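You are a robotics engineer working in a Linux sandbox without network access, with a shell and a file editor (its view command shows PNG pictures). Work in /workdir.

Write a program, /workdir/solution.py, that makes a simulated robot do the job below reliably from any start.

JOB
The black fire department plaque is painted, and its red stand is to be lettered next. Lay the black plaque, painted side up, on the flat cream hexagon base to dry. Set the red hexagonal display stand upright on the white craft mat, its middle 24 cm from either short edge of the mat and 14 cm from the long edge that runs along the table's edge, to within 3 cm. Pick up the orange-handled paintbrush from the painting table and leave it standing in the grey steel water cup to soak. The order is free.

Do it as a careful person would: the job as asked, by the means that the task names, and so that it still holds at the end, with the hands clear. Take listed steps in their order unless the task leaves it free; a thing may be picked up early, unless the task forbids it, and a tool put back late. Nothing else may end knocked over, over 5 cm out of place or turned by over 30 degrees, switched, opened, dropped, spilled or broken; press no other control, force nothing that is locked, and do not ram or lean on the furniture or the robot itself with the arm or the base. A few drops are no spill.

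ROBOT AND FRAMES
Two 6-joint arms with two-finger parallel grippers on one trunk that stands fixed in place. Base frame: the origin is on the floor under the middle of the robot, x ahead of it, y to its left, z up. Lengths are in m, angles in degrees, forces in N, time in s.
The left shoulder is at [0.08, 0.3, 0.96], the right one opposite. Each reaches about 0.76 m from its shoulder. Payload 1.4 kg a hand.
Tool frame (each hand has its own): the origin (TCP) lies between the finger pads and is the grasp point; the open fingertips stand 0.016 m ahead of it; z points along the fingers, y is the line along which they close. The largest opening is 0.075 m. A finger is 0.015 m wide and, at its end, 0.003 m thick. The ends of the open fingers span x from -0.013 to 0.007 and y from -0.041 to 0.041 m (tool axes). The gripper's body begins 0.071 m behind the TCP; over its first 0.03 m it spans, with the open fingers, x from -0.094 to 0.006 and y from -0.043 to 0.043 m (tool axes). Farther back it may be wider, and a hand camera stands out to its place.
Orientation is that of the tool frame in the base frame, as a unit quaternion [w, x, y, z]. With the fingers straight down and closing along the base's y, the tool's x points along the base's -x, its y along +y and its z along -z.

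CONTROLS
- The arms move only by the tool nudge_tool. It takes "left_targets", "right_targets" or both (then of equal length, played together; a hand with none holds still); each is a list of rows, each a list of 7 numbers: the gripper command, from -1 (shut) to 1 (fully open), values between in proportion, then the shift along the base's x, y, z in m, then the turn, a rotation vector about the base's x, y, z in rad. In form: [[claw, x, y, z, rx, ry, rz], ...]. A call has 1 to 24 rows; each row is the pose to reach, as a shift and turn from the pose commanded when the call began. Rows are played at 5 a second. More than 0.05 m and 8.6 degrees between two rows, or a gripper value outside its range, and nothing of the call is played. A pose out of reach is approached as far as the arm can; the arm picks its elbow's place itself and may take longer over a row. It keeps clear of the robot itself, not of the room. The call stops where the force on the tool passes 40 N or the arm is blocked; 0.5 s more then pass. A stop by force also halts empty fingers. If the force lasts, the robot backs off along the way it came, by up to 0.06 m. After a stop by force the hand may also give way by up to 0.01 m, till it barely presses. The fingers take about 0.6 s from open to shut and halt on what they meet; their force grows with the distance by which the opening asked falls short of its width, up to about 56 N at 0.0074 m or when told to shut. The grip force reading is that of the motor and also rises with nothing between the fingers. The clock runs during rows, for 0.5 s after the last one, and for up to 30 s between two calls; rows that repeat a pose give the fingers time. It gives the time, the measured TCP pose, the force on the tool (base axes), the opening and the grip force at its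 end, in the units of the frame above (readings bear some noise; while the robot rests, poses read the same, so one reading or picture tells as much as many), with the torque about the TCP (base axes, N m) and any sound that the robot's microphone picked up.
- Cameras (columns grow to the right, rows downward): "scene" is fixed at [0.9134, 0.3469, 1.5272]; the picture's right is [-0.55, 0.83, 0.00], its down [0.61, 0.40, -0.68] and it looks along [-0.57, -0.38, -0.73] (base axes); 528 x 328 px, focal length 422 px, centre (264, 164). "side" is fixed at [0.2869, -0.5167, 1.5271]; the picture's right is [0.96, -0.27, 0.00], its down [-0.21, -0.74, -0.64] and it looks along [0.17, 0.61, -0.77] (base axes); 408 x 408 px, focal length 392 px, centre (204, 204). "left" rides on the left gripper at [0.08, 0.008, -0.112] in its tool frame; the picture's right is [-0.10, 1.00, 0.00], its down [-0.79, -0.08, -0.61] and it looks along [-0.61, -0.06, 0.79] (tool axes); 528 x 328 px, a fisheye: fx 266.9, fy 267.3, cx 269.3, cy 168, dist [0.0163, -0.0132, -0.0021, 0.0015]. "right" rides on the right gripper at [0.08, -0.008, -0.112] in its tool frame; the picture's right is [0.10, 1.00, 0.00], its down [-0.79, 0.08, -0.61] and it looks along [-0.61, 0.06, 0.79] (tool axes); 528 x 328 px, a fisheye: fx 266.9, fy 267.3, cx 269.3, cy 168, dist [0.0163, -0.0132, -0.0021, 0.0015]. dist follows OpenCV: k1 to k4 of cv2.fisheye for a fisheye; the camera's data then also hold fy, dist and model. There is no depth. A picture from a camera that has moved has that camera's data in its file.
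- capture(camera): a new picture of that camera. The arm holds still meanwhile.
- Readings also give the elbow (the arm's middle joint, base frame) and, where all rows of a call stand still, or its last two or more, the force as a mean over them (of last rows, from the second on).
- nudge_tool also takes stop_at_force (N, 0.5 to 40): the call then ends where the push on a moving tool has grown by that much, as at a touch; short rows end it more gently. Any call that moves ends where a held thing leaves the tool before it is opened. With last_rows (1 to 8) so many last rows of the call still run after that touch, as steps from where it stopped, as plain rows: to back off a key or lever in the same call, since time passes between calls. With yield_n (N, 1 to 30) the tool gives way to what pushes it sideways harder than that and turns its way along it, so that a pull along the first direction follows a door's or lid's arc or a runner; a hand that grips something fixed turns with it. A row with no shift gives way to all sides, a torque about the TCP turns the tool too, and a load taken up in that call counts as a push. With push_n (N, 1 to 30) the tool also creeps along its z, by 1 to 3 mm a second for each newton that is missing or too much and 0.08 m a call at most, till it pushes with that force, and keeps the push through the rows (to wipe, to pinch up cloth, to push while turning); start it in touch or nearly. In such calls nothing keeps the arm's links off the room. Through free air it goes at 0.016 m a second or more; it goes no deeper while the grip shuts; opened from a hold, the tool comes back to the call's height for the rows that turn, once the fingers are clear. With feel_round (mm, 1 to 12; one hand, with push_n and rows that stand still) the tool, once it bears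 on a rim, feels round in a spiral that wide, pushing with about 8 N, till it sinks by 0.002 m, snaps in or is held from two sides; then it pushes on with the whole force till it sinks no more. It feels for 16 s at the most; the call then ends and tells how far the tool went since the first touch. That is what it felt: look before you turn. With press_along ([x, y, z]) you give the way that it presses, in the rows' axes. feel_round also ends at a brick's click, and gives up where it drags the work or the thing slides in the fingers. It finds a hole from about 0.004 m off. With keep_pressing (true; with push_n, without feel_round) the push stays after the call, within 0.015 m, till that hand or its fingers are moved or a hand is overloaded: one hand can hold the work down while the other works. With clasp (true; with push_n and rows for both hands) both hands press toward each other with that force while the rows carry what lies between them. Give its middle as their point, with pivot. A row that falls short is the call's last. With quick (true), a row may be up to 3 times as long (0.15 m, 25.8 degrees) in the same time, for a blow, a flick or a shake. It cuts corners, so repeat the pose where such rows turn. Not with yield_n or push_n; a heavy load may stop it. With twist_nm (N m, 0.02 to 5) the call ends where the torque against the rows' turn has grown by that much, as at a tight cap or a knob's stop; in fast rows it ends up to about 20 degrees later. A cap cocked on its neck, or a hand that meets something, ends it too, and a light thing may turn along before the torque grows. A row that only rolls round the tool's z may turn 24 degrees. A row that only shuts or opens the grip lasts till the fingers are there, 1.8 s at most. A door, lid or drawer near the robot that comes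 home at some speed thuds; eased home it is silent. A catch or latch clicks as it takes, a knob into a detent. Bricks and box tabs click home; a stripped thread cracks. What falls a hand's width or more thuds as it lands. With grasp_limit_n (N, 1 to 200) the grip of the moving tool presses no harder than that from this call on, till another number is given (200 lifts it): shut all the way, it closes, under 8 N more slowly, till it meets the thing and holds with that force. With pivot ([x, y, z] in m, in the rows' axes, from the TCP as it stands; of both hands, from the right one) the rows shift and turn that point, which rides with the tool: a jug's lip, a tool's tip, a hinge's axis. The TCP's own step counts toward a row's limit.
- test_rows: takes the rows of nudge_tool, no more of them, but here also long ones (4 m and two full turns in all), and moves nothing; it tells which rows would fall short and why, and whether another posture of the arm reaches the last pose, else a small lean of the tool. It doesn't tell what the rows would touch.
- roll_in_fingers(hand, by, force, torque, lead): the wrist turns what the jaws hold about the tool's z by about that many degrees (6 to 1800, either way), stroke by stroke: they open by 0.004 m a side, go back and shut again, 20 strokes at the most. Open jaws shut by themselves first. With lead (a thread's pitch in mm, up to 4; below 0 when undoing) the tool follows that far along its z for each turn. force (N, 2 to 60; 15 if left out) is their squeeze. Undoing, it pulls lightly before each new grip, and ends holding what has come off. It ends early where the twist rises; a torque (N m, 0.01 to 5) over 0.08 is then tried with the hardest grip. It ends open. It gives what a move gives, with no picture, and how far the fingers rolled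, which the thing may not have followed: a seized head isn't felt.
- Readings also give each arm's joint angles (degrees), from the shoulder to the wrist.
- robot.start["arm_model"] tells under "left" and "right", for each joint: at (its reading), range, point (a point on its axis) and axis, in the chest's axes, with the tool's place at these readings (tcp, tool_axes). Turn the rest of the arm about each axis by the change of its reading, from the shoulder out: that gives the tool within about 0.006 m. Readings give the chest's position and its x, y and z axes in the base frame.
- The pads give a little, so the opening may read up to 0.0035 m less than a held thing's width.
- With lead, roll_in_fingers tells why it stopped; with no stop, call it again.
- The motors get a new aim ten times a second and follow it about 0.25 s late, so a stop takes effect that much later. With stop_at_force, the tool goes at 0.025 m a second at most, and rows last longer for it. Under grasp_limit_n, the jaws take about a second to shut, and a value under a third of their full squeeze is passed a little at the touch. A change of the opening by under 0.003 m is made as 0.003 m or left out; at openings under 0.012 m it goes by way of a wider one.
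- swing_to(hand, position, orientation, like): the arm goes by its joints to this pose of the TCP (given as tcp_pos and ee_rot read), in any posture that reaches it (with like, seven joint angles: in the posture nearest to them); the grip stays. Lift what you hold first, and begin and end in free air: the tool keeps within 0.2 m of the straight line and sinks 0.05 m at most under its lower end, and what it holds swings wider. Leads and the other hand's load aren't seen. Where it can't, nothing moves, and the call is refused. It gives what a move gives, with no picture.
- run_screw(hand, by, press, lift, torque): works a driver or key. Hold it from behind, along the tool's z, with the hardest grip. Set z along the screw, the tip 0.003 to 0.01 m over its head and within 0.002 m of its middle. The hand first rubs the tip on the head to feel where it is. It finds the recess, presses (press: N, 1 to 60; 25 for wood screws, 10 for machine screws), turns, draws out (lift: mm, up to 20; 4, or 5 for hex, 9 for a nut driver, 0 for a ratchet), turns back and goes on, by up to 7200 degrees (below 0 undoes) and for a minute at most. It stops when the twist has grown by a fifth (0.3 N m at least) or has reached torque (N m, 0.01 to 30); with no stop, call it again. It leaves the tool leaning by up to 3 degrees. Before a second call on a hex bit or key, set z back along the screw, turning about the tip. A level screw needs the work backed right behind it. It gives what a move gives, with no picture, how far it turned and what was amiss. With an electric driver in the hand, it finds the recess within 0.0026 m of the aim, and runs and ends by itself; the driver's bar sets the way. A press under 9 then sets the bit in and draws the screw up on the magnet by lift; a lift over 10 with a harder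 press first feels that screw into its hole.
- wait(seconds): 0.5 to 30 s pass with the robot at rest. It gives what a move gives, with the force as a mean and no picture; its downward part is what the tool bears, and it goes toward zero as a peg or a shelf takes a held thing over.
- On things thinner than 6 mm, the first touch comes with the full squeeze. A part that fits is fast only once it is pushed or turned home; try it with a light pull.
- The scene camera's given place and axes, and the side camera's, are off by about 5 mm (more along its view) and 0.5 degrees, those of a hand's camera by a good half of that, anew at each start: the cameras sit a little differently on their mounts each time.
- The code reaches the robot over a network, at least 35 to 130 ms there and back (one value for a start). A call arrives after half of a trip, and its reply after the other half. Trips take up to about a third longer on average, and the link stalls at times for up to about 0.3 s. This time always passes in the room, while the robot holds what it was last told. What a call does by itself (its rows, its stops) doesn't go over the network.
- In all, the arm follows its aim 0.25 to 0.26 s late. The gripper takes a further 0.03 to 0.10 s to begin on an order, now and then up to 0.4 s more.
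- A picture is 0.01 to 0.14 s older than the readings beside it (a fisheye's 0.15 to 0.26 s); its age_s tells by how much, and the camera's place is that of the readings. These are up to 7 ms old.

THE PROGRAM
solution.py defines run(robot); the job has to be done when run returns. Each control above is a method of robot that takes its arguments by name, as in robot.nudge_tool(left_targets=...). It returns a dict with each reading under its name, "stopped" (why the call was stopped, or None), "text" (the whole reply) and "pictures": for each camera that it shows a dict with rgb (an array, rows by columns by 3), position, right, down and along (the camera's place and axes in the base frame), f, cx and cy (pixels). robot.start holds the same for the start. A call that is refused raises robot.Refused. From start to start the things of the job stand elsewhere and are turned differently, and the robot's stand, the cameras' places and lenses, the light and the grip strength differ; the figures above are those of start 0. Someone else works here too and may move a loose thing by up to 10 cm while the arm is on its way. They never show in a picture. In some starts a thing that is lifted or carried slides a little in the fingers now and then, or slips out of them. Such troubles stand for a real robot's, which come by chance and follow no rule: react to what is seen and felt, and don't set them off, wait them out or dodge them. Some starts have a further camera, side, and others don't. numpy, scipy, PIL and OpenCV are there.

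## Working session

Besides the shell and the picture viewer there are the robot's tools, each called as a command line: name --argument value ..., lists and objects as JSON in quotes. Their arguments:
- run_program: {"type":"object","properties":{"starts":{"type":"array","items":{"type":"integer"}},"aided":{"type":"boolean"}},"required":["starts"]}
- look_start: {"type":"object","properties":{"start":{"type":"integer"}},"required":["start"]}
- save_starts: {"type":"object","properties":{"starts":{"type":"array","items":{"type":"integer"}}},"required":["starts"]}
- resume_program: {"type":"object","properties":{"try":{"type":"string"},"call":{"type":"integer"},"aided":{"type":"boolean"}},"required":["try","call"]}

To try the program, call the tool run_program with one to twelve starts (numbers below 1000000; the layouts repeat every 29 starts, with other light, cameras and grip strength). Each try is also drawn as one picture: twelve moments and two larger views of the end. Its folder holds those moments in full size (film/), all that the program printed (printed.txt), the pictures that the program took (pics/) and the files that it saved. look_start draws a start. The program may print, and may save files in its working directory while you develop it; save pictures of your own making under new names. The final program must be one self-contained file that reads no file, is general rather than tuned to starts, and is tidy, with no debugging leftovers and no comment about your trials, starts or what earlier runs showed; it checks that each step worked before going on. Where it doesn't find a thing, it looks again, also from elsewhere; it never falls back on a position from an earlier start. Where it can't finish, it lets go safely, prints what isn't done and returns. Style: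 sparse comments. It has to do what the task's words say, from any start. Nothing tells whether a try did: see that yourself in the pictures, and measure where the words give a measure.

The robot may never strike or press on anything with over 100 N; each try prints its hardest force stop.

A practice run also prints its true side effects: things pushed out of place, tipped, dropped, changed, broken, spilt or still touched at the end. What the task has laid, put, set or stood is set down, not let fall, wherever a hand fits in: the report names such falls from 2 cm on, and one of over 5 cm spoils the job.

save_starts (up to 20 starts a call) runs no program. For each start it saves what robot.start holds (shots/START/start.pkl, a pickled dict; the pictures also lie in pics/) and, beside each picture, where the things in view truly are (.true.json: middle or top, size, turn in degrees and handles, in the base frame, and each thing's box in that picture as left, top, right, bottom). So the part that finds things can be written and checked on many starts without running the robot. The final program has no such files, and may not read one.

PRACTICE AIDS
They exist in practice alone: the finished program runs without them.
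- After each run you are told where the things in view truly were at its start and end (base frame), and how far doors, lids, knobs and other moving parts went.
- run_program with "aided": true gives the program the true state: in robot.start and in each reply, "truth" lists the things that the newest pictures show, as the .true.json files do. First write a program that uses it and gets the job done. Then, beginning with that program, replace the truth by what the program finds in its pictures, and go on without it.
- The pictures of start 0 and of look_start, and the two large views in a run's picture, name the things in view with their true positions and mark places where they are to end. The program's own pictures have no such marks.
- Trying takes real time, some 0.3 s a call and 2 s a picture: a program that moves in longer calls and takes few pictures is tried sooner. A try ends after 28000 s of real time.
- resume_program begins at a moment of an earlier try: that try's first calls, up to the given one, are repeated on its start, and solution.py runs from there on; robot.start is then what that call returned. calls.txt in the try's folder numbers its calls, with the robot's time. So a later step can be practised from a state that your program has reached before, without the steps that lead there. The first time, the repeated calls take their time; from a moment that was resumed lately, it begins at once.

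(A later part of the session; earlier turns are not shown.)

```bash
cd /workdir; cat src/arm.py
```

```text
# ---------------------------------------------------------------- room for the hand

OPEN = 0.075
FINGER_END = np.array([[-0.006, 0.0, 0.016], [0.005, 0.0, 0.016]])
BEAM = ([-0.15, -0.46, -0.17], [0.16, 0.46, -0.10])

# Boxes that the hand stays out of: whatever stands beside the mat, bottles behind it, the wall.
KEEP_OUT = np.array([[[0.212, -0.06, -1], [0.6, 1, 0.065]], [[-1, -0.165, -1], [-0.235, 1, 0.065]],
                     [[-1, 0.180, -1], [0.6, 1, 0.095]], [[-1, 0.198, -1], [0.6, 1, 0.155]],
                     [[0.6, -2, -1], [2, 2, 2]]])


def hand_balls(opening):
    """Balls (x, y, z, radius) that fill the fingers, the gripper's body and its camera."""
    o = opening / 2
    finger = [[0, o + 0.002, 0.010, 0.005], [-0.004, o + 0.003, -0.005, 0.008],
              [-0.006, o + 0.005, -0.025, 0.011], [-0.022, o + 0.005, -0.030, 0.011],
              [-0.008, o + 0.008, -0.055, 0.014], [-0.035, o + 0.008, -0.055, 0.014],
              [-0.060, o + 0.008, -0.065, 0.014], [-0.080, o + 0.008, -0.075, 0.014]]
    rail = [[x, y, -0.087, 0.017] for x in (-0.012, -0.044, -0.078) for y in (-0.034, 0, 0.034)]
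    rest = [[-0.044, 0, -0.125, 0.034], [-0.044, 0, -0.166, 0.036], [0.085, 0, -0.117, 0.021],
            [0.05, 0, -0.117, 0.008], [0.015, 0, -0.117, 0.008]]
    return np.array(finger + list(np.array(finger) * [1, -1, 1, 1]) + rail + rest)


def finger_edges():
    """The outline of the open fingers as the hand's camera sees it: points and tangents."""
    corners = np.array([[0.0052, 0.0248, -0.0505], [0.0052, 0.0076, -0.0085], [0.0052, 0.0035, 0.015],
                        [0.004, 0.0001, 0.0155], [-0.0055, 0.0002, 0.0155], [-0.0432, 0.0027, -0.0205]])
    edges = [[a + (b - a) * (k + 0.5) / n + [0, OPEN / 2, 0], unit(b - a)]
             for a, b, n in zip(corners, corners[1:], (14, 9, 1, 4, 12)) for k in range(n)]
    return np.concatenate([edges, np.array(edges) * [[1, -1, 1], [-1, 1, -1]]]).transpose(1, 0, 2)


def box_gap(points, low, high):
    d = np.maximum(np.asarray(low) - points, points - np.asarray(high))
    return length(np.maximum(d, 0)) + np.minimum(d.max(-1), 0)


def post_gap(points, post):
    """Distance to an upright cylinder (x, y, radius, height)."""
    d = np.stack([length(points[..., :2] - post[:2]) - post[2], points[..., 2] - post[3]], -1)
    return length(np.maximum(d, 0)) + np.minimum(d.max(-1), 0)


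def short_of(value, wanted):
    return np.maximum(0, 1 - value / wanted) ** 2


class Trouble(Exception):
    """A step did not work out."""


class Arm:
    """One arm, moved in the mat's frame. Each picture of the mat refines its calibration."""

    # Joint offsets, the mat's shift and turn, the camera's shift and turn on its mount.
    SPREAD = np.r_[np.array([0.3, 0.4, 0.4, 4, 4, 4]) * DEG, [0.015] * 3, 0.7 * DEG, [0.002] * 3, [0.25 * DEG] * 3]

    PLAY = np.array([0.2, 0.6, 0.4, 0.3, 0.3, 0.25]) * DEG

    def __init__(self, robot, side, mat):
        self.robot, self.side, self.mat = robot, side, mat
        self.chest = np.array(robot.start["chest position"])
        self.chain = Chain(robot.start["arm_model"][side], self.chest)
        self.note(robot.start)
        self.aim, self.gap, self.load = self.reading, OPEN, np.zeros((0, 4))
        pictures = robot.start["pictures"]
        self.mount = inv(self.reading) @ View(pictures.get(side) or self.capture()).told
        self.errors, self.fixes = np.zeros(len(self.SPREAD)), []
        self.fingers = self.mount, 35, np.zeros((6, 6))

    def note(self, reply):
        w, x, y, z = reply[self.side + "_ee_rot"]
        self.reading = pose(Rotation.from_quat([x, y, z, w]).as_matrix(), np.array(reply[self.side + "_tcp_pos"]))
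        self.opening = reply[self.side + "_opening"]

    def capture(self):
        return self.robot.capture(camera=self.side)["pictures"][self.side]

    def mat_pose(self, errors):
        return pose(rot(along(errors[..., 9], UP)) @ self.mat[:3, :3], self.mat[:3, 3] + errors[..., 6:9])

    def tool_at(self, q, errors=None):
        errors = self.errors if errors is None else errors
        return inv(self.mat_pose(errors)) @ self.chain.forward(q + errors[..., :6])

    def camera_at(self, q, errors):
        return self.tool_at(q, errors) @ nudged(self.mount, errors[..., 10:])

    def joints_for(self, T):
        return self.chain.inverse(self.mat_pose(self.errors) @ T) - self.errors[:6]

    @property
    def tool(self):
        return self.tool_at(self.chain.inverse(self.reading))

    @property
    def lag(self):
        return self.reading[2, 3] - self.aim[2, 3]

    @property
    def shoulder(self):
        return apply(inv(self.mat), self.chain.points[:1])[0]

    def bearing(self, point):
        d = point[:2] - self.shoulder[:2]
        return np.arctan2(d[1], d[0])

    def calibrate(self):
        q, seen, information = (np.array(a) for a in zip(*self.fixes))
        weights = []
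        for age, known in enumerate(information[::-1]):
            wander = np.linalg.inv(belief_of(0.0005, 0.12 * DEG)) * min(1 + 2 * age, 8)
            cover = np.linalg.inv(known + belief_of(0.1, 0.5)) + wander
            weights.insert(0, np.linalg.cholesky(np.linalg.inv(cover)).T)
        n, held = len(self.SPREAD), np.eye(len(self.SPREAD))[10:] * self.SPREAD
        for _ in range(4):
            tried = (self.errors + np.vstack([np.zeros(n), np.diag(self.SPREAD) * 0.01]))[:, None]
            r = turned(np.array(weights), step_between(seen, self.camera_at(q, tried)))
            r = (r / np.sqrt(1 + (length(r[0]) / 5) ** 2)[:, None]).reshape(n + 1, -1)
            J = (r[1:] - r[0]).T / 0.01
            askew = held.T @ self.fingers[2] @ (self.errors[10:] - step_between(self.mount, self.fingers[0]))
            step = np.linalg.solve(J.T @ J + held.T @ self.fingers[2] @ held + np.eye(n),
                                   J.T @ r[0] + askew + self.errors / self.SPREAD)
            self.errors = self.errors - step * self.SPREAD

    def look(self):
        """A picture from the hand's camera, placed by the mat's print where that shows."""
        view = View(self.capture())
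        q = self.chain.inverse(view.told @ inv(self.mount))
        guess = self.camera_at(q, self.errors)
        if self.opening > OPEN - 0.001:
            fit = fit_camera(view, self.mount, self.mount, belief_of(0.004, 0.3 * DEG), [14, 10, 7, 4, 3, 2], finger_edges())
            self.fingers = max(self.fingers, fit, key=lambda f: f[1])
            DBG('say', 'fingers', round(fit[1]), step_between(self.mount, fit[0]) * SC)
        view.free = self.unhidden(view)
        fit = fit_camera(view, guess, guess, belief_of(0.004, 1 * DEG), [7, 5, 3, 2, 2])
        in_sight = sample(view.free, view.project(MAT_EDGES[0], guess)).sum()
        if len(self.fixes) < 2 or fit[1] < 0.3 * in_sight:
            fit = max(fit, search_camera(view, guess), key=lambda f: f[1])
        in_sight = sample(view.free, view.project(MAT_EDGES[0], fit[0])).sum()
        view.placed = fit[1] > max(70, 0.3 * in_sight)
        if view.placed:
            self.fixes.append((q, fit[0], fit[2]))
            self.calibrate()
        view.T = self.camera_at(q, self.errors)
        DBG('look', self, view, q, guess, fit, in_sight)
        return view

    def unhidden(self, view):
        """One where the picture shows the room, zero where it shows the gripper."""
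        o, free = self.opening / 2, np.ones(view.free.shape, np.float32)
        finger = np.array([[0.006, o, 0.016], [-0.006, o, 0.016], [0.006, o + 0.004, 0.016],
                           [-0.094, o, -0.071], [0.006, o + 0.026, -0.066], [0.006, o, -0.1]])
        rail = np.array([[x, y, z] for x in (-0.09, 0.006) for y in (-0.05, 0.05) for z in (-0.069, -0.11)])
        for part in (finger, finger * [1, -1, 1], rail):
            pixels = view.project(np.vstack([part, (part[:, None] + part).reshape(-1, 3) / 2]), self.fingers[0])
            cv2.fillConvexPoly(free, cv2.convexHull(pixels.astype(np.int32)), 0)
        return cv2.erode(free, np.ones((11, 11), np.uint8))

    def room(self, T, posts, gap=None, load=None):
        """Joint slack (rad) and clearance (m) of the arm at each of the tool poses T."""
        hand = hand_balls(self.gap if gap is None else gap)
        load = self.load if load is None else load
        q = self.joints_for(T)
        forearm = inv(self.mat_pose(self.errors)) @ self.chain.frames(q + self.errors[:6])[3]
        motors = apply(forearm, self.chain.points[3:5])
        points = np.concatenate([apply(T, hand[:, :3]), motors, apply(T, load[:, :3])], -2)
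        gaps = [box_gap(points, *box) for box in KEEP_OUT] + [post_gap(points, np.array(p)) for p in posts]
        gaps.append(box_gap(points @ self.mat[:3, :3].T + self.mat[:3, 3] - self.chest, *BEAM) - 0.01)
        bulky = np.r_[hand[:, 2] < -0.05, np.ones(2 + len(load), bool)]
        gaps.append(np.where(bulky, points[..., 2] - 0.005, 1))
        return self.chain.slack(q), (np.min(gaps, 0) - np.r_[hand[:, 3], 0.045, 0.045, load[:, 3]]).min(-1)

    def as_posts(self, T):
        """The arm at tool pose T as upright cylinders, for the other arm to keep clear of."""
        frames = inv(self.mat_pose(self.errors)) @ np.array(self.chain.frames(self.joints_for(T)))
        elbow, wrist = (apply(frames[k], self.chain.points[k:k + 1])[0] for k in (2, 3))
        hand = apply(T, [[0, 0, -0.01], [-0.044, 0, -0.08], [-0.044, 0, -0.16], [0.06, 0, -0.115]])
        return [[x, y, 0.075, z + 0.07] for x, y, z in [elbow, (elbow + wrist) / 2, wrist, *hand]]

    def strain(self, T, posts, gap=None, load=None):
        """A cost for each pose: zero where there is ample room, infinite out of reach."""
        cost = np.full(T.shape[:-2], np.inf)
        near = self.chain.slack(self.joints_for(T)) > 3 * DEG
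        if near.any():
            slack, clear = self.room(T[near], posts, gap, load)
            cost[near] = 2 * short_of(slack, 16 * DEG) + 2 * short_of(clear, 0.025)
        return cost

    def send(self, aims, **options):
        claw = float(np.clip(2 * self.gap / OPEN - 1, -1, 1))
        for k in range(0, len(aims), 24):
            part = aims[k:k + 24]
            rows = [[claw, *map(float, step)] for step in step_between(self.aim, part)]
            reply = self.robot.nudge_tool(**{self.side + "_targets": rows}, **options)
            self.note(reply)
            self.aim = part[-1]
            off = step_between(self.aim, self.reading)
            DBG('send', self, reply, off, len(rows))
            if reply["stopped"] or length(off[:3]) > 0.03 or length(off[3:]) > 6 * DEG:
                self.aim = self.reading
                raise Trouble(f"the {self.side} arm was stopped: {reply['stopped'] or 'it fell short'}")

    def follow(self, path, pace):
        """Play a dense path of tool poses, starting from the present aim, at `pace` metres a row."""
        aims = self.chain.forward(self.joints_for(path))
        lead = step_between(aims[0], self.aim) * np.linspace(1, 0, len(aims))[:, None]
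        aims = nudged(aims, lead)
        steps = step_between(aims[:-1], aims[1:])
        way = np.r_[0, np.cumsum(np.maximum(length(steps[:, :3]), 0.27 * length(steps[:, 3:])))]
        rows = int(way[-1] / pace) + 2
        eased = np.linspace(0, 1, rows + 1)[1:]
        at = np.interp((eased - np.sin(2 * np.pi * eased) * 0.06) * way[-1], way, np.arange(len(way)))
        k = np.minimum(at.astype(int), len(steps) - 1)
        aims = nudged(aims[k], steps[k] * (at - k)[:, None])
        self.send(np.concatenate([aims, aims[-1:]]))

    def slide(self, goal, pace=0.012):
        """A straight move from the readings to the goal that allows for the joints' play."""
        now, end = self.chain.inverse(self.reading), self.joints_for(goal)
        lead = self.chain.inverse(self.aim) - now
        way = np.clip((end - now) / (0.4 * DEG), -1, 1)
        lead += way * np.maximum(0, self.PLAY - lead * np.sign(way))
        start = self.chain.forward(now + lead)
        step = step_between(start, self.chain.forward(end + lead))
        rows = int(max(length(step[:3]), 0.27 * length(step[3:])) / pace) + 1
        self.send(nudged(start, step * np.r_[np.arange(1, rows + 1) / rows, 1][:, None]))

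    def settle(self, goal, within=0.0015):
        for _ in range(4):
            off = step_between(self.tool, goal)
            if length(off[:2]) < within and abs(off[2]) < 2 * within and length(off[3:]) < 500 * DEG * within:
                return
            self.slide(goal)

    def set_jaws(self, gap, force=None):
        self.gap = gap
        self.send(np.array([self.aim] * 3), **({"grasp_limit_n": force} if force else {}))

    def touch_down(self, goal, early=0.003, late=0.009):
        """Lower the tool from some 3 cm until it bears on something; gives its height over the goal."""
        free = 0
        for height in (0.02, 0.012):
            self.slide(shifted(goal, UP * min(height, self.tool[2, 3] - goal[2, 3] - 0.002)), 0.008)
            free = max(free, self.lag)
        for _ in range(14):
            height = self.tool[2, 3] - goal[2, 3]
            DBG('say', 'down', *step_between(goal, self.tool)[:3], 'lag', self.lag, free)
            if height < -late or self.lag > free + (0.0045 if height < early else 0.012):
                break
            if height > 0.004 and self.lag < free + 0.003:
                self.slide(shifted(goal, UP * (height - 0.005)), 0.005)
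            else:
                self.send(shifted(self.aim, along([-0.004, -0.004], UP)))
        return self.tool[2, 3] - goal[2, 3]

    def routes(self, start, goal, upright):
        """Batches of candidate paths: plain ones, arches over them, then detours by the joints."""
        t = np.linspace(0, 1, 41)
        step, a, b = step_between(start, goal), self.joints_for(start), self.joints_for(goal)
        plain = [nudged(start, step * t[:, None])]
        if upright:
            other_way = nudged(start, np.r_[step[:3], UP * (step[5] - 2 * np.pi * np.sign(step[5]))] * t[:, None])
            plain.append(nudged(other_way, step_between(other_way[-1], goal) * t[:, None]))
        else:
            plain.append(self.tool_at(a + (b - a) * t[:, None]))
        plain = np.array(plain)
        yield plain
        late = plain[:, np.round(np.clip((t - 0.2) / 0.6, 0, 1) * 40).astype(int)]
        yield np.concatenate([shifted(paths, along(rise * shape, UP)) for rise in (0.015, 0.03, 0.06, 0.10, 0.15)
                              for paths, shape in ((plain, np.sin(np.pi * t) ** 2), (late, np.clip(2.5 - abs(5 * t - 2.5), 0, 1)))])
        if not upright:
            bends = np.random.default_rng(0).normal(0, [8, 10, 10, 20, 20, 20], (3, 150, 3, 6)) * DEG
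            for batch in bends:
                yield self.tool_at(a + (b - a) * t[:, None] + np.sin(np.pi * t[:, None] * [1, 2, 3]) / [1, 2, 4] @ batch)

    def route(self, start, goal, posts, upright=False, gap=None, load=None):
        """The best path between two poses, and a cost that grows as the way gets tight."""
        best = None, np.inf
        for paths in self.routes(start, goal, upright):
            q = self.joints_for(paths)
            paths = paths[(self.chain.slack(q[:, 3:]).min(1) > 0) & (abs(np.diff(q, axis=1)).max((1, 2)) < 25 * DEG)]
            if len(paths):
                clear, ramp = self.room(paths, posts, gap, load)[1], np.arange(41) * 0.002
                wanted = np.minimum(0.03, np.minimum(clear[:, :1] + ramp, clear[:, -1:] + ramp[::-1]))
                detour = length(np.diff(paths[..., :3, 3], axis=1)).sum(1) - length(goal[:3, 3] - start[:3, 3])
                rise = paths[..., 2, 3].max(1) - max(start[2, 3], goal[2, 3])
                cost = (np.maximum(0, wanted - clear).max(1) / 0.015) ** 2 + detour + 3 * rise
                best = min(best, (paths[cost.argmin()], cost.min()), key=lambda route: route[1])
            if best[1] < 0.5:
                break
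        return best

    def travel(self, goal, posts, upright=False, pace=0.028):
        path, cost = self.route(self.tool, goal, posts, upright)
        DBG('travel', self, goal, cost)
        if cost > 6:
            raise Trouble(f"no clear way for the {self.side} arm")
        self.follow(path, pace)

    def viewpoint(self, target, posts, heading=None, distance=0.28, over=(20, 14, 8)):
        """A roomy pose from which the camera sees the target so many degrees over the picture's middle."""
        facing = self.bearing(target) if heading is None else heading
        turn, lean, far, above = grid(np.arange(-90, 91, 15) * DEG, np.arange(0, 41, 10) * DEG,
                                      [1, 1.15, 1.3, 1.5], np.array(over) * DEG)
        R = downward(facing + turn, lean)
        sight = turned(self.mount[:3, :3], np.column_stack([0 * above, -np.sin(above), np.cos(above)]))
        T = pose(R, target - turned(R, self.mount[:3, 3] + sight * (distance * far)[:, None]))
        cost = self.strain(T, posts) + 0.8 * turn ** 2 + lean + (far - 1) - above + short_of(T[:, 2, 3], 0.06)
        if not np.isfinite(cost.min()):
            raise Trouble(f"the {self.side} hand cannot get a view")
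        return T[cost.argmin()]
```

```bash
cd /workdir; cat src/plan.py src/job.py src/dbg.py src/aided.py
```

```text
# ---------------------------------------------------------------- grasps and placings

PLAQUE = (0.061, 0.074, 0.004)
BASE_RADIUS, BASE_HEIGHT = 0.042, 0.014
STAND_RADIUS, STAND_FOOT, STAND_HEIGHT, STAND_GRIP = 0.051, 0.014, 0.075, 0.030
BRUSH_LENGTH, BRUSH_RADIUS = 0.180, 0.0045
CUP_RADIUS, CUP_RIM, CUP_RISE = 0.041, 0.088, 0.11
STAND_GOAL = np.array([0.0, 0.14 - MAT_SIZE[1] / 2])
APPROACH_GAP = {"plaque": OPEN, "stand": 0.058, "brush": 0.036}
LOADS = {
    "plaque": np.array([[x, y, 0.004, 0.004] for x, y in rectangle(*PLAQUE[:2])]),
    "stand": np.array([[x, y, 0.01, 0.01] for x, y in polygon(STAND_RADIUS - 0.008, 6)]),
    "brush": np.array([[x, 0, BRUSH_RADIUS, BRUSH_RADIUS] for x in np.linspace(-0.09, 0.09, 7)]),
}


def pinch(heading, lean, spot):
    """Tool poses whose finger ends rest on the surface at spot."""
    R = downward(heading, lean)
    ends = apply(pose(R, np.zeros(3)), FINGER_END)
    low = ends[..., 2].min(-1)
    share = np.maximum(0.004 - (ends[..., 2] - low[..., None]), 0.0005)
    middle = (ends * share[..., None]).sum(-2) / share.sum(-1)[..., None]
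    return pose(R, spot - middle * [1, 1, 0] - along(low, UP))


def holds_for(name, relay=False):
    """Ways to hold a thing, as tool poses in its own frame, and how awkward each one is."""
    if name == "brush":
        heading, lean, x = grid([0, np.pi], np.arange(-30, 41, 10) * DEG, [0, 0.025, -0.025, -0.05] if relay else [-0.04, -0.055])
        return pinch(heading, lean, along(x, [1, 0, 0])), 1.2 * lean ** 2 + 6 * abs(x - x[0])
    if name == "plaque":
        heading, lean = grid([np.pi / 2, -np.pi / 2], np.arange(-10, 41, 5) * DEG)
        return pinch(heading, lean, np.zeros(3)), 2 * lean ** 2
    heading, lean = grid([np.pi / 2, -np.pi / 2], np.arange(-10, 46, 5) * DEG)
    R = downward(heading, lean)
    return pose(R, 0.062 * UP - turned(R, [-0.005, 0, -0.004])), (lean - 10 * DEG) ** 2


def hover(T, height):
    """Above a grasp and a little behind it, where the camera sees the thing clear of the fingers."""
    behind = unit(np.cross(UP, T[..., :3, 1]))
    return shifted(T, height * (UP + 0.3 * behind))


def load_in_tool(name, hold):
    balls = LOADS[name]
    return np.column_stack([apply(inv(hold), balls[:, :3]), balls[:, 3]])


def level_placings(spot, z):
    return flat_pose(np.column_stack(grid(spot[0], spot[1], np.arange(0, 360, 10) * DEG)), z)


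def cup_placings(cup):
    """Poses of the brush with its tip on the cup's floor, and how awkward each one is."""
    slant, toward, spin = grid(np.array([10, 16, 22]) * DEG, np.arange(0, 360, 30) * DEG, np.arange(0, 360, 15) * DEG)
    R = rot(along(toward, UP)) @ rot(along(slant + np.pi / 2, [0, 1, 0])) @ rot(along(spin, [1, 0, 0]))
    tip = np.array([*cup[:2], 0.003]) + level(toward) * (0.022 - CUP_RIM * np.tan(slant))[:, None]
    return pose(R, tip - turned(R, [BRUSH_LENGTH / 2, 0, BRUSH_RADIUS])), 8 * (slant - 16 * DEG) ** 2


def placing_costs(arm, name, hold, placings, posts, rise):
    T, gap = placings @ hold, APPROACH_GAP[name]
    cost = arm.strain(T, posts, gap, np.zeros((0, 4)))
    some = np.isfinite(cost)
    cost[some] += 0.5 * arm.strain(shifted(T[some], UP * rise), posts, gap, np.zeros((0, 4)))
    return cost


def grasp_costs(arm, name, T, posts):
    gap, empty = APPROACH_GAP[name], np.zeros((0, 4))
    return arm.strain(T, posts, gap, empty) + 0.5 * arm.strain(hover(T, 0.055), posts, gap, empty)


def plan_carry(arms, name, thing, placings, extra, posts, rise, relay=False):
    """The cheapest (cost, arm, hold, placing) that takes the thing to one of the placings."""
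    holds, awkward = holds_for(name, relay)
    best = np.inf, None, None, None
    for arm in arms:
        first = grasp_costs(arm, name, thing @ holds, posts) + awkward
        for k in np.argsort(first):
            if first[k] >= best[0]:
                break
            swing = arm.joints_for(placings @ holds[k]) - arm.joints_for(thing @ holds[k])
            cost = first[k] + extra + placing_costs(arm, name, holds[k], placings, posts, rise) + 0.05 * length(swing) ** 2
            if cost.min() < best[0]:
                best = cost.min(), arm, holds[k], placings[cost.argmin()]
    return best


def relay_placings(arms, cup, posts):
    """Places on the mat's free middle for the brush, each with the cost of going on to the cup."""
    placings = flat_pose(np.column_stack(grid(np.arange(0, 0.15, 0.035), np.arange(-0.09, 0.04, 0.03), np.arange(0, 360, 20) * DEG)))
    points = apply(placings, LOADS["brush"][:, :3])
    inside = -box_gap(points[..., :2], [-0.07, -0.16], [0.215, 0.16])
    placings = placings[np.min([inside] + [post_gap(points, np.array(p)) for p in posts], (0, 2)) > 0.015]
    onward, (ends, extra) = np.full(len(placings), np.inf), cup_placings(cup)
    for arm in arms:
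        for hold, awkward in zip(*holds_for("brush")):
            last = (placing_costs(arm, "brush", hold, ends, posts, CUP_RISE) + extra).min()
            if last < 3:
                onward = np.minimum(onward, last + awkward + grasp_costs(arm, "brush", placings @ hold, posts))
    return placings, onward


# ---------------------------------------------------------------- the job

GRIP_FORCE = {"plaque": 25, "stand": 18, "brush": 25}
HELD_WIDTH = {"plaque": (0.055, 0.065), "stand": (0.022, 0.036), "brush": (0.0015, 0.011)}
BULK = {"plaque": (0.045, 0.004), "base": (BASE_RADIUS, 0.018), "stand": (STAND_RADIUS, STAND_HEIGHT), "cup": (CUP_RADIUS, CUP_RIM)}


class Job:
    def __init__(self, robot):
        self.robot, self.at = robot, {}
        self.fixed = [c for c in ("scene", "side") if c in robot.start["pictures"]]
        self.mat, self.fixed_poses = self.place_mat()
        self.arms = [Arm(robot, side, self.mat) for side in ("left", "right")]

    def place_mat(self):
        for z in TABLE_HEIGHTS:
            fits = {c: find_mat(View(self.robot.start["pictures"][c]), z) for c in self.fixed}
            fits = {c: fit for c, fit in fits.items() if fit[2] > 220}
            if fits:
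                mats = np.array([fit[0] for fit in fits.values()])
                return nudged(mats[0], step_between(mats[0], mats).mean(0)), {c: fit[1] for c, fit in fits.items()}
        raise Trouble("the mat is not to be seen")

    def fixed_views(self):
        views = []
        for camera, T in self.fixed_poses.items():
            views.append(View(self.robot.capture(camera=camera)["pictures"][camera]))
            views[-1].T = T
            DBG('fixed', camera, views[-1])
        return views

    def posts(self, *but):
        return [[*self.at[name][:2], *BULK[name]] for name in BULK if name in self.at and name not in but]

    def other(self, arm):
        return self.arms[arm is self.arms[0]]

    def park(self, arm):
        rest = inv(self.mat) @ pose(downward(0, 0), arm.chain.points[0] * [1, 1, 0] + arm.chest * UP + [0.22, 0, 0.03])
        if length(step_between(arm.tool, rest)) > 0.1:
            arm.travel(rest, self.posts())

    def rise(self, arm, height=0.06):
        arm.slide(shifted(arm.tool, UP * height), 0.02)

    def survey(self):
        views = self.fixed_views()
        for arm in self.arms:
            self.rise(arm)
        tall = [[0, 0, 2, 0.1]]
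        for arm, spots in zip(self.arms, [[(0.0, 0.0, 0, 0), (0.0, 0.0, 0.2, 1), (0.07, 0.06, 0.6, 0), (-0.03, 0.08, -0.2, 0)], [(0.1, 0.0, 0, 0), (0.04, 0.0, 0.2, 1), (0.25, -0.04, 0, 0), (0.34, -0.05, 1.0, 0)]]):
            for x, y, turn, low in spots:
                target = np.array([x, y, 0])
                heading = arm.bearing(target) + turn
                arm.travel(arm.viewpoint(target, tall, heading, *((0.27, [-2]) if low else (0.3,))), tall)
                views.append(arm.look())
            arm.travel(inv(self.mat) @ pose(downward(0, 0), arm.chain.points[0] * [1, 1, 0] + arm.chest * UP + [0.22, 0, 0.03]), tall)
        views += self.fixed_views()
        for name in ("plaque", "base", "stand", "brush", "cup"):
            self.see(name, views)

    def pick(self, name, plan):
        """Plan, look from above, plan again if the thing has moved, and grip it."""
        for _ in range(5):
            cost, arm, hold, placing = plan()
            DBG('plan', name, cost, arm, hold, placing)
            if arm is None:
                raise Trouble(f"the {name} is out of reach")
            planned = self.at[name]
            self.park(self.other(arm))
            arm.gap = APPROACH_GAP[name]
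            arm.travel(hover(flat_pose(planned) @ hold, 0.06), self.posts())
            self.see(name, [arm.look()])
            if length(self.at[name][:2] - planned[:2]) > 0.015:
                continue
            arm.slide(hover(flat_pose(self.at[name]) @ hold, 0.028))
            self.see(name, [arm.look()])
            if length(self.at[name][:2] - planned[:2]) < 0.015:
                break
            self.rise(arm, 0.04)
        else:
            raise Trouble(f"the {name} keeps moving")
        grasp = flat_pose(self.at[name]) @ hold
        if name == "stand":
            for height in (0.02, 0.008, 0):
                arm.slide(shifted(grasp, UP * height))
        else:
            DBG('say', 'touch', arm.touch_down(grasp))
        DBG('at', arm, grasp)
        arm.look()
        arm.set_jaws(0, GRIP_FORCE[name])
        hold = inv(flat_pose(self.at[name])) @ arm.tool
        DBG('say', 'opening', arm.opening)
        self.check_hold(arm, name)
        arm.load = load_in_tool(name, hold)
        arm.slide(shifted(grasp, UP * 0.025), 0.008)
        self.check_hold(arm, name)
        arm.look()
        DBG('held', arm, name, hold)
        return arm, hold, placing

    def check_hold(self, arm, name):
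        if not HELD_WIDTH[name][0] < arm.opening < HELD_WIDTH[name][1]:
            raise Trouble(f"the {name} is not in the fingers")

    def put_down(self, arm, name, hold, placing):
        goal = placing @ hold
        self.check_hold(arm, name)
        DBG('say', 'touch', arm.touch_down(goal, 0.008))
        DBG('at', arm, goal)
        arm.set_jaws(min(OPEN, arm.opening + 0.008))
        arm.set_jaws(APPROACH_GAP[name])
        arm.load = arm.load[:0]

    def carry_level(self, name, plan):
        arm, hold, placing = self.pick(name, plan)
        arm.travel(shifted(placing @ hold, UP * 0.028), self.posts(name, "base"), True, 0.018)
        self.check_hold(arm, name)
        view = arm.look()
        DBG('held', arm, name, hold)
        if name == "plaque":
            self.see("base", [view] + self.fixed_views())
            placing[:2, 3] = self.at["base"][:2]
        self.put_down(arm, name, hold, placing)
        arm.slide(shifted(arm.tool, UP * 0.02), 0.008)
        arm.slide(hover(arm.tool, 0.045))
        self.see(name, [arm.look()])

    def lay_plaque(self):
        self.carry_level("plaque", lambda: plan_carry(self.arms, "plaque", flat_pose(self.at["plaque"]), level_placings(self.at["base"], BASE_HEIGHT), 0, self.posts("plaque", "base"), 0.03))

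    def set_stand(self):
        self.carry_level("stand", lambda: plan_carry(self.arms, "stand", flat_pose(self.at["stand"]), level_placings(STAND_GOAL, 0), 0, self.posts("stand"), 0.03))

    def soak_brush(self):
        def direct():
            return plan_carry(self.arms, "brush", flat_pose(self.at["brush"]), *cup_placings(self.at["cup"]), self.posts(), CUP_RISE)

        def relay():
            return plan_carry(self.arms, "brush", flat_pose(self.at["brush"]), *relay_placings(self.arms, self.at["cup"], self.posts()), self.posts(), 0.03, True)

        if direct()[0] > 1.2 and relay()[0] < direct()[0] + 0.5:
            self.carry_level("brush", relay)
        arm, hold, placing = self.pick("brush", direct)
        cup = self.at["cup"]
        above = shifted(placing @ hold, UP * CUP_RISE)
        watcher = self.other(arm)
        busy = self.posts() + arm.as_posts(arm.tool) + arm.as_posts(above)
        arm.travel(above, self.posts(), False, 0.018)
        self.check_hold(arm, "brush")
        busy = self.posts() + arm.as_posts(above) + arm.as_posts(placing @ hold)
        watcher.travel(watcher.viewpoint(np.array([*cup[:2], 0.1]), busy, None, 0.3), busy)
        self.see("cup", [watcher.look(), arm.look()] + self.fixed_views())
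        DBG('held', arm, "brush", hold)
        placing[:2, 3] += self.at["cup"][:2] - cup[:2]
        arm.travel(shifted(placing @ hold, UP * CUP_RISE), self.posts(), False, 0.018)
        arm.settle(shifted(placing @ hold, UP * CUP_RISE), 0.003)
        arm.slide(shifted(placing @ hold, UP * 0.05))
        self.put_down(arm, "brush", hold, placing)
        arm.slide(shifted(arm.tool, -0.05 * arm.tool[:3, 2] + 0.01 * UP), 0.01)
        self.at["brush"] = self.at["cup"]
        BULK["brush"] = (0.08, 0.17)
        self.rise(arm, 0.07)
        self.see("brush", [watcher.look()] + self.fixed_views())
        self.park(watcher)
        self.park(arm)


def run(robot):
    robot = Spy(robot)
    job = Job(robot)
    DBG('job', job)
    try:
        job.survey()
        for step in (job.lay_plaque, job.soak_brush, job.set_stand):
            for attempt in range(3):
                try:
                    step()
                    break
                except Trouble as trouble:
                    print("TROUBLE", trouble)
                    for arm in job.arms:
                        if arm.gap == 0:
                            arm.look()
                            arm.set_jaws(0.05 if arm.opening < 0.04 else OPEN)
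                            arm.load = arm.load[:0]
                            job.rise(arm, 0.05)
                            views = [arm.look()] + job.fixed_views()
                            for name in ("plaque", "base", "stand", "brush", "cup"):
                                job.see(name, views)
        for arm in job.arms:
            job.park(arm)
        STATE['label'] = 'end'
        job.fixed_views()
    finally:
        DBG('end')


import pickle, builtins
LOG = open('log.txt', 'w')
def print(*a):
    builtins.print(*a, file=LOG, flush=True)
    if any(str(x).startswith(('TROUBLE', 'MOVED', 'NOT DONE')) for x in a[:2]):
        builtins.print(*a)
np.set_printoptions(precision=1, suppress=True, linewidth=200)
NAMES = {'plaque': 'black plaque', 'base': 'bare hexagon base', 'stand': 'red display stand', 'brush': 'round brush', 'cup': 'steel water cup'}
STATE = {'views': [], 'truth': {}, 'M': None, 'label': 'survey', 't': 0, 'n': 0}
SC = np.array([1e3] * 3 + [57.3] * 3)


def take_truth(reply):
    things = reply.get('truth') or []
    if isinstance(things, dict):
        things = things.get('things', [])
    T = {t['name']: t for t in things}
    if STATE['M'] is None and 'craft mat' in T:
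        t = T['craft mat']
        STATE['M'] = flat_pose([*t['top'][:2], t['yaw'] * DEG], t['top'][2]) @ pose(np.eye(3), [0.0005, 0.021, 0])
        STATE['yaw'] = t['yaw']
    STATE['fresh'] = []
    for k, n in NAMES.items():
        if n in T and 'centre' in T[n] and STATE['M'] is not None:
            p = apply(inv(STATE['M']), [T[n]['centre']])[0]
            new = np.r_[p[:2], (T[n]['yaw'] - STATE['yaw']) * DEG, p[2], T[n].get('tilt', 0)]
            old = STATE['truth'].get(k)
            if old is not None and length((new - old)[:2]) > 0.012 and abs(new[3] - old[3]) < 0.001:
                print(f'MOVED {k} during', STATE['label'], STATE['n'], (new - old) * [1e3, 1e3, 57.3, 1e3, 1])
            if old is not None and (length((new - old)[[0, 1, 3]]) > 0.003 or abs(new[4] - old[4]) > 2):
                print(f'      truth: {k} now', new * [1e3, 1e3, 57.3, 1e3, 1], 'was', old * [1e3, 1e3, 57.3, 1e3, 1])
            STATE['truth'][k] = new
            STATE['fresh'].append(k)


class Spy:
    def __init__(self, robot):
        self.robot, self.start = robot, robot.start
        self.Refused = robot.Refused
        take_truth(robot.start)

    def capture(self, **k):
        r = self.robot.capture(**k)
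        STATE['n'] += 1
        take_truth(r)
        return r

    def __getattr__(self, name):
        def call(**k):
            r = getattr(self.robot, name)(**k)
            STATE['n'] += 1
            STATE['t'] = r.get('time_s', STATE['t'])
            return r
        return call


def keep(view, **more):
    STATE['views'].append(dict(jpg=cv2.imencode('.png', view.rgb.astype(np.uint8))[1], f=view.f, c=view.c, dist=view.dist, T=view.T, told=view.told, free=cv2.imencode('.png', view.free.astype(np.uint8))[1],
                               truth=dict(STATE['truth']), fresh=list(STATE['fresh']), label=STATE['label'], n=STATE['n'], **more))


def DBG(kind, *a):
    tag = f"[{STATE['n']} {STATE['t']:.0f}s]"
    if kind == 'look':
        arm, view, q, guess, fit, in_sight = a
        print(tag, f'look#{len(STATE["views"])}', arm.side[0], 'placed' if view.placed else 'NOT', f'{fit[1]:.0f}/{in_sight:.0f}', 'innov', step_between(guess, fit[0]) * SC, 'res', step_between(view.T, fit[0]) * SC)
        keep(view, cam=arm.side, fit=fit, q=q, tool=arm.tool, opening=arm.opening, errors=arm.errors.copy(), mount=arm.mount, placed=view.placed)
    elif kind == 'fixed':
        keep(a[1], cam=a[0])
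    elif kind == 'send':
        arm, reply, off, n = a
        f = reply[arm.side + '_contact_force']
        STATE.setdefault('sends', []).append((arm.side, arm.chain.inverse(arm.aim), arm.chain.inverse(arm.reading), f, n, arm.gap, reply['stopped'], reply[arm.side + '_opening']))
        if 'sound' in reply['text'] or 'heard' in reply['text'] or 'thud' in reply['text']:
            print(tag, 'SOUND', [l for l in reply['text'].split('\n') if 'sound' in l or 'heard' in l or 'thud' in l])
        extra = {k: v for k, v in reply.items() if 'sound' in k or 'heard' in k}
        if reply['stopped'] or length(off[:3]) > 0.014 or length(np.array(f)) > 12 or extra:
            print(tag, 'send', arm.side[0], n, off * SC, f, reply['stopped'], extra)
    elif kind == 'travel':
        if a[2] > 0.5:
            print(tag, 'travel', a[0].side[0], a[1][:3, 3] * 1e3, 'cost', round(a[2], 2))
    elif kind == 'plan':
        name, cost, arm, hold, placing = a
        STATE['label'] = name
        print(tag, 'PLAN', name, round(cost, 2), *([arm.side, 'lean', round(np.degrees(np.arcsin(-hold[2, 0]))), 'A' if hold[0, 0] < 0 else 'B', 'to', placing[:3, 3] * 1e3] if arm else []))
    elif kind == 'at':
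        print(tag, 'at goal', step_between(a[1], a[0].tool) * SC)
    elif kind == 'say':
        print(tag, *[round(x * 1e3, 1) if isinstance(x, float) else x for x in a])
    elif kind == 'held':
        arm, name, hold = a
        T, t = arm.tool @ inv(hold), STATE['truth'][name]
        c = apply(T, [[0, 0, {'plaque': 0.002, 'stand': 0.037, 'brush': 0.0045}[name]]])[0]
        STATE['views'][-1].update(held=(name, T))
        print(tag, 'HELD', name, 'true-expected', (t[[0, 1, 3]] - c) * 1e3, 'tilt', t[4], 'exp', round(np.degrees(np.arccos(T[2, 2])), 1), 'xaxis', round(np.degrees(np.arcsin(-T[2, 0])), 1), 'open', arm.opening)
    elif kind == 'job':
        STATE['job'] = a[0]
    elif kind == 'end':
        for arm in STATE['job'].arms:
            print(arm.side, arm.errors * np.r_[[57.3] * 6, [1e3] * 3, 57.3, SC])
        pickle.dump(dict(views=STATE['views'], mat=STATE['job'].mat, M=STATE['M'], sends=STATE.get('sends')), open('views.pkl', 'wb'))


def see_truth(self, name, views):
    self.at[name] = STATE['truth'][name][:3].copy()
Job.see = see_truth
```

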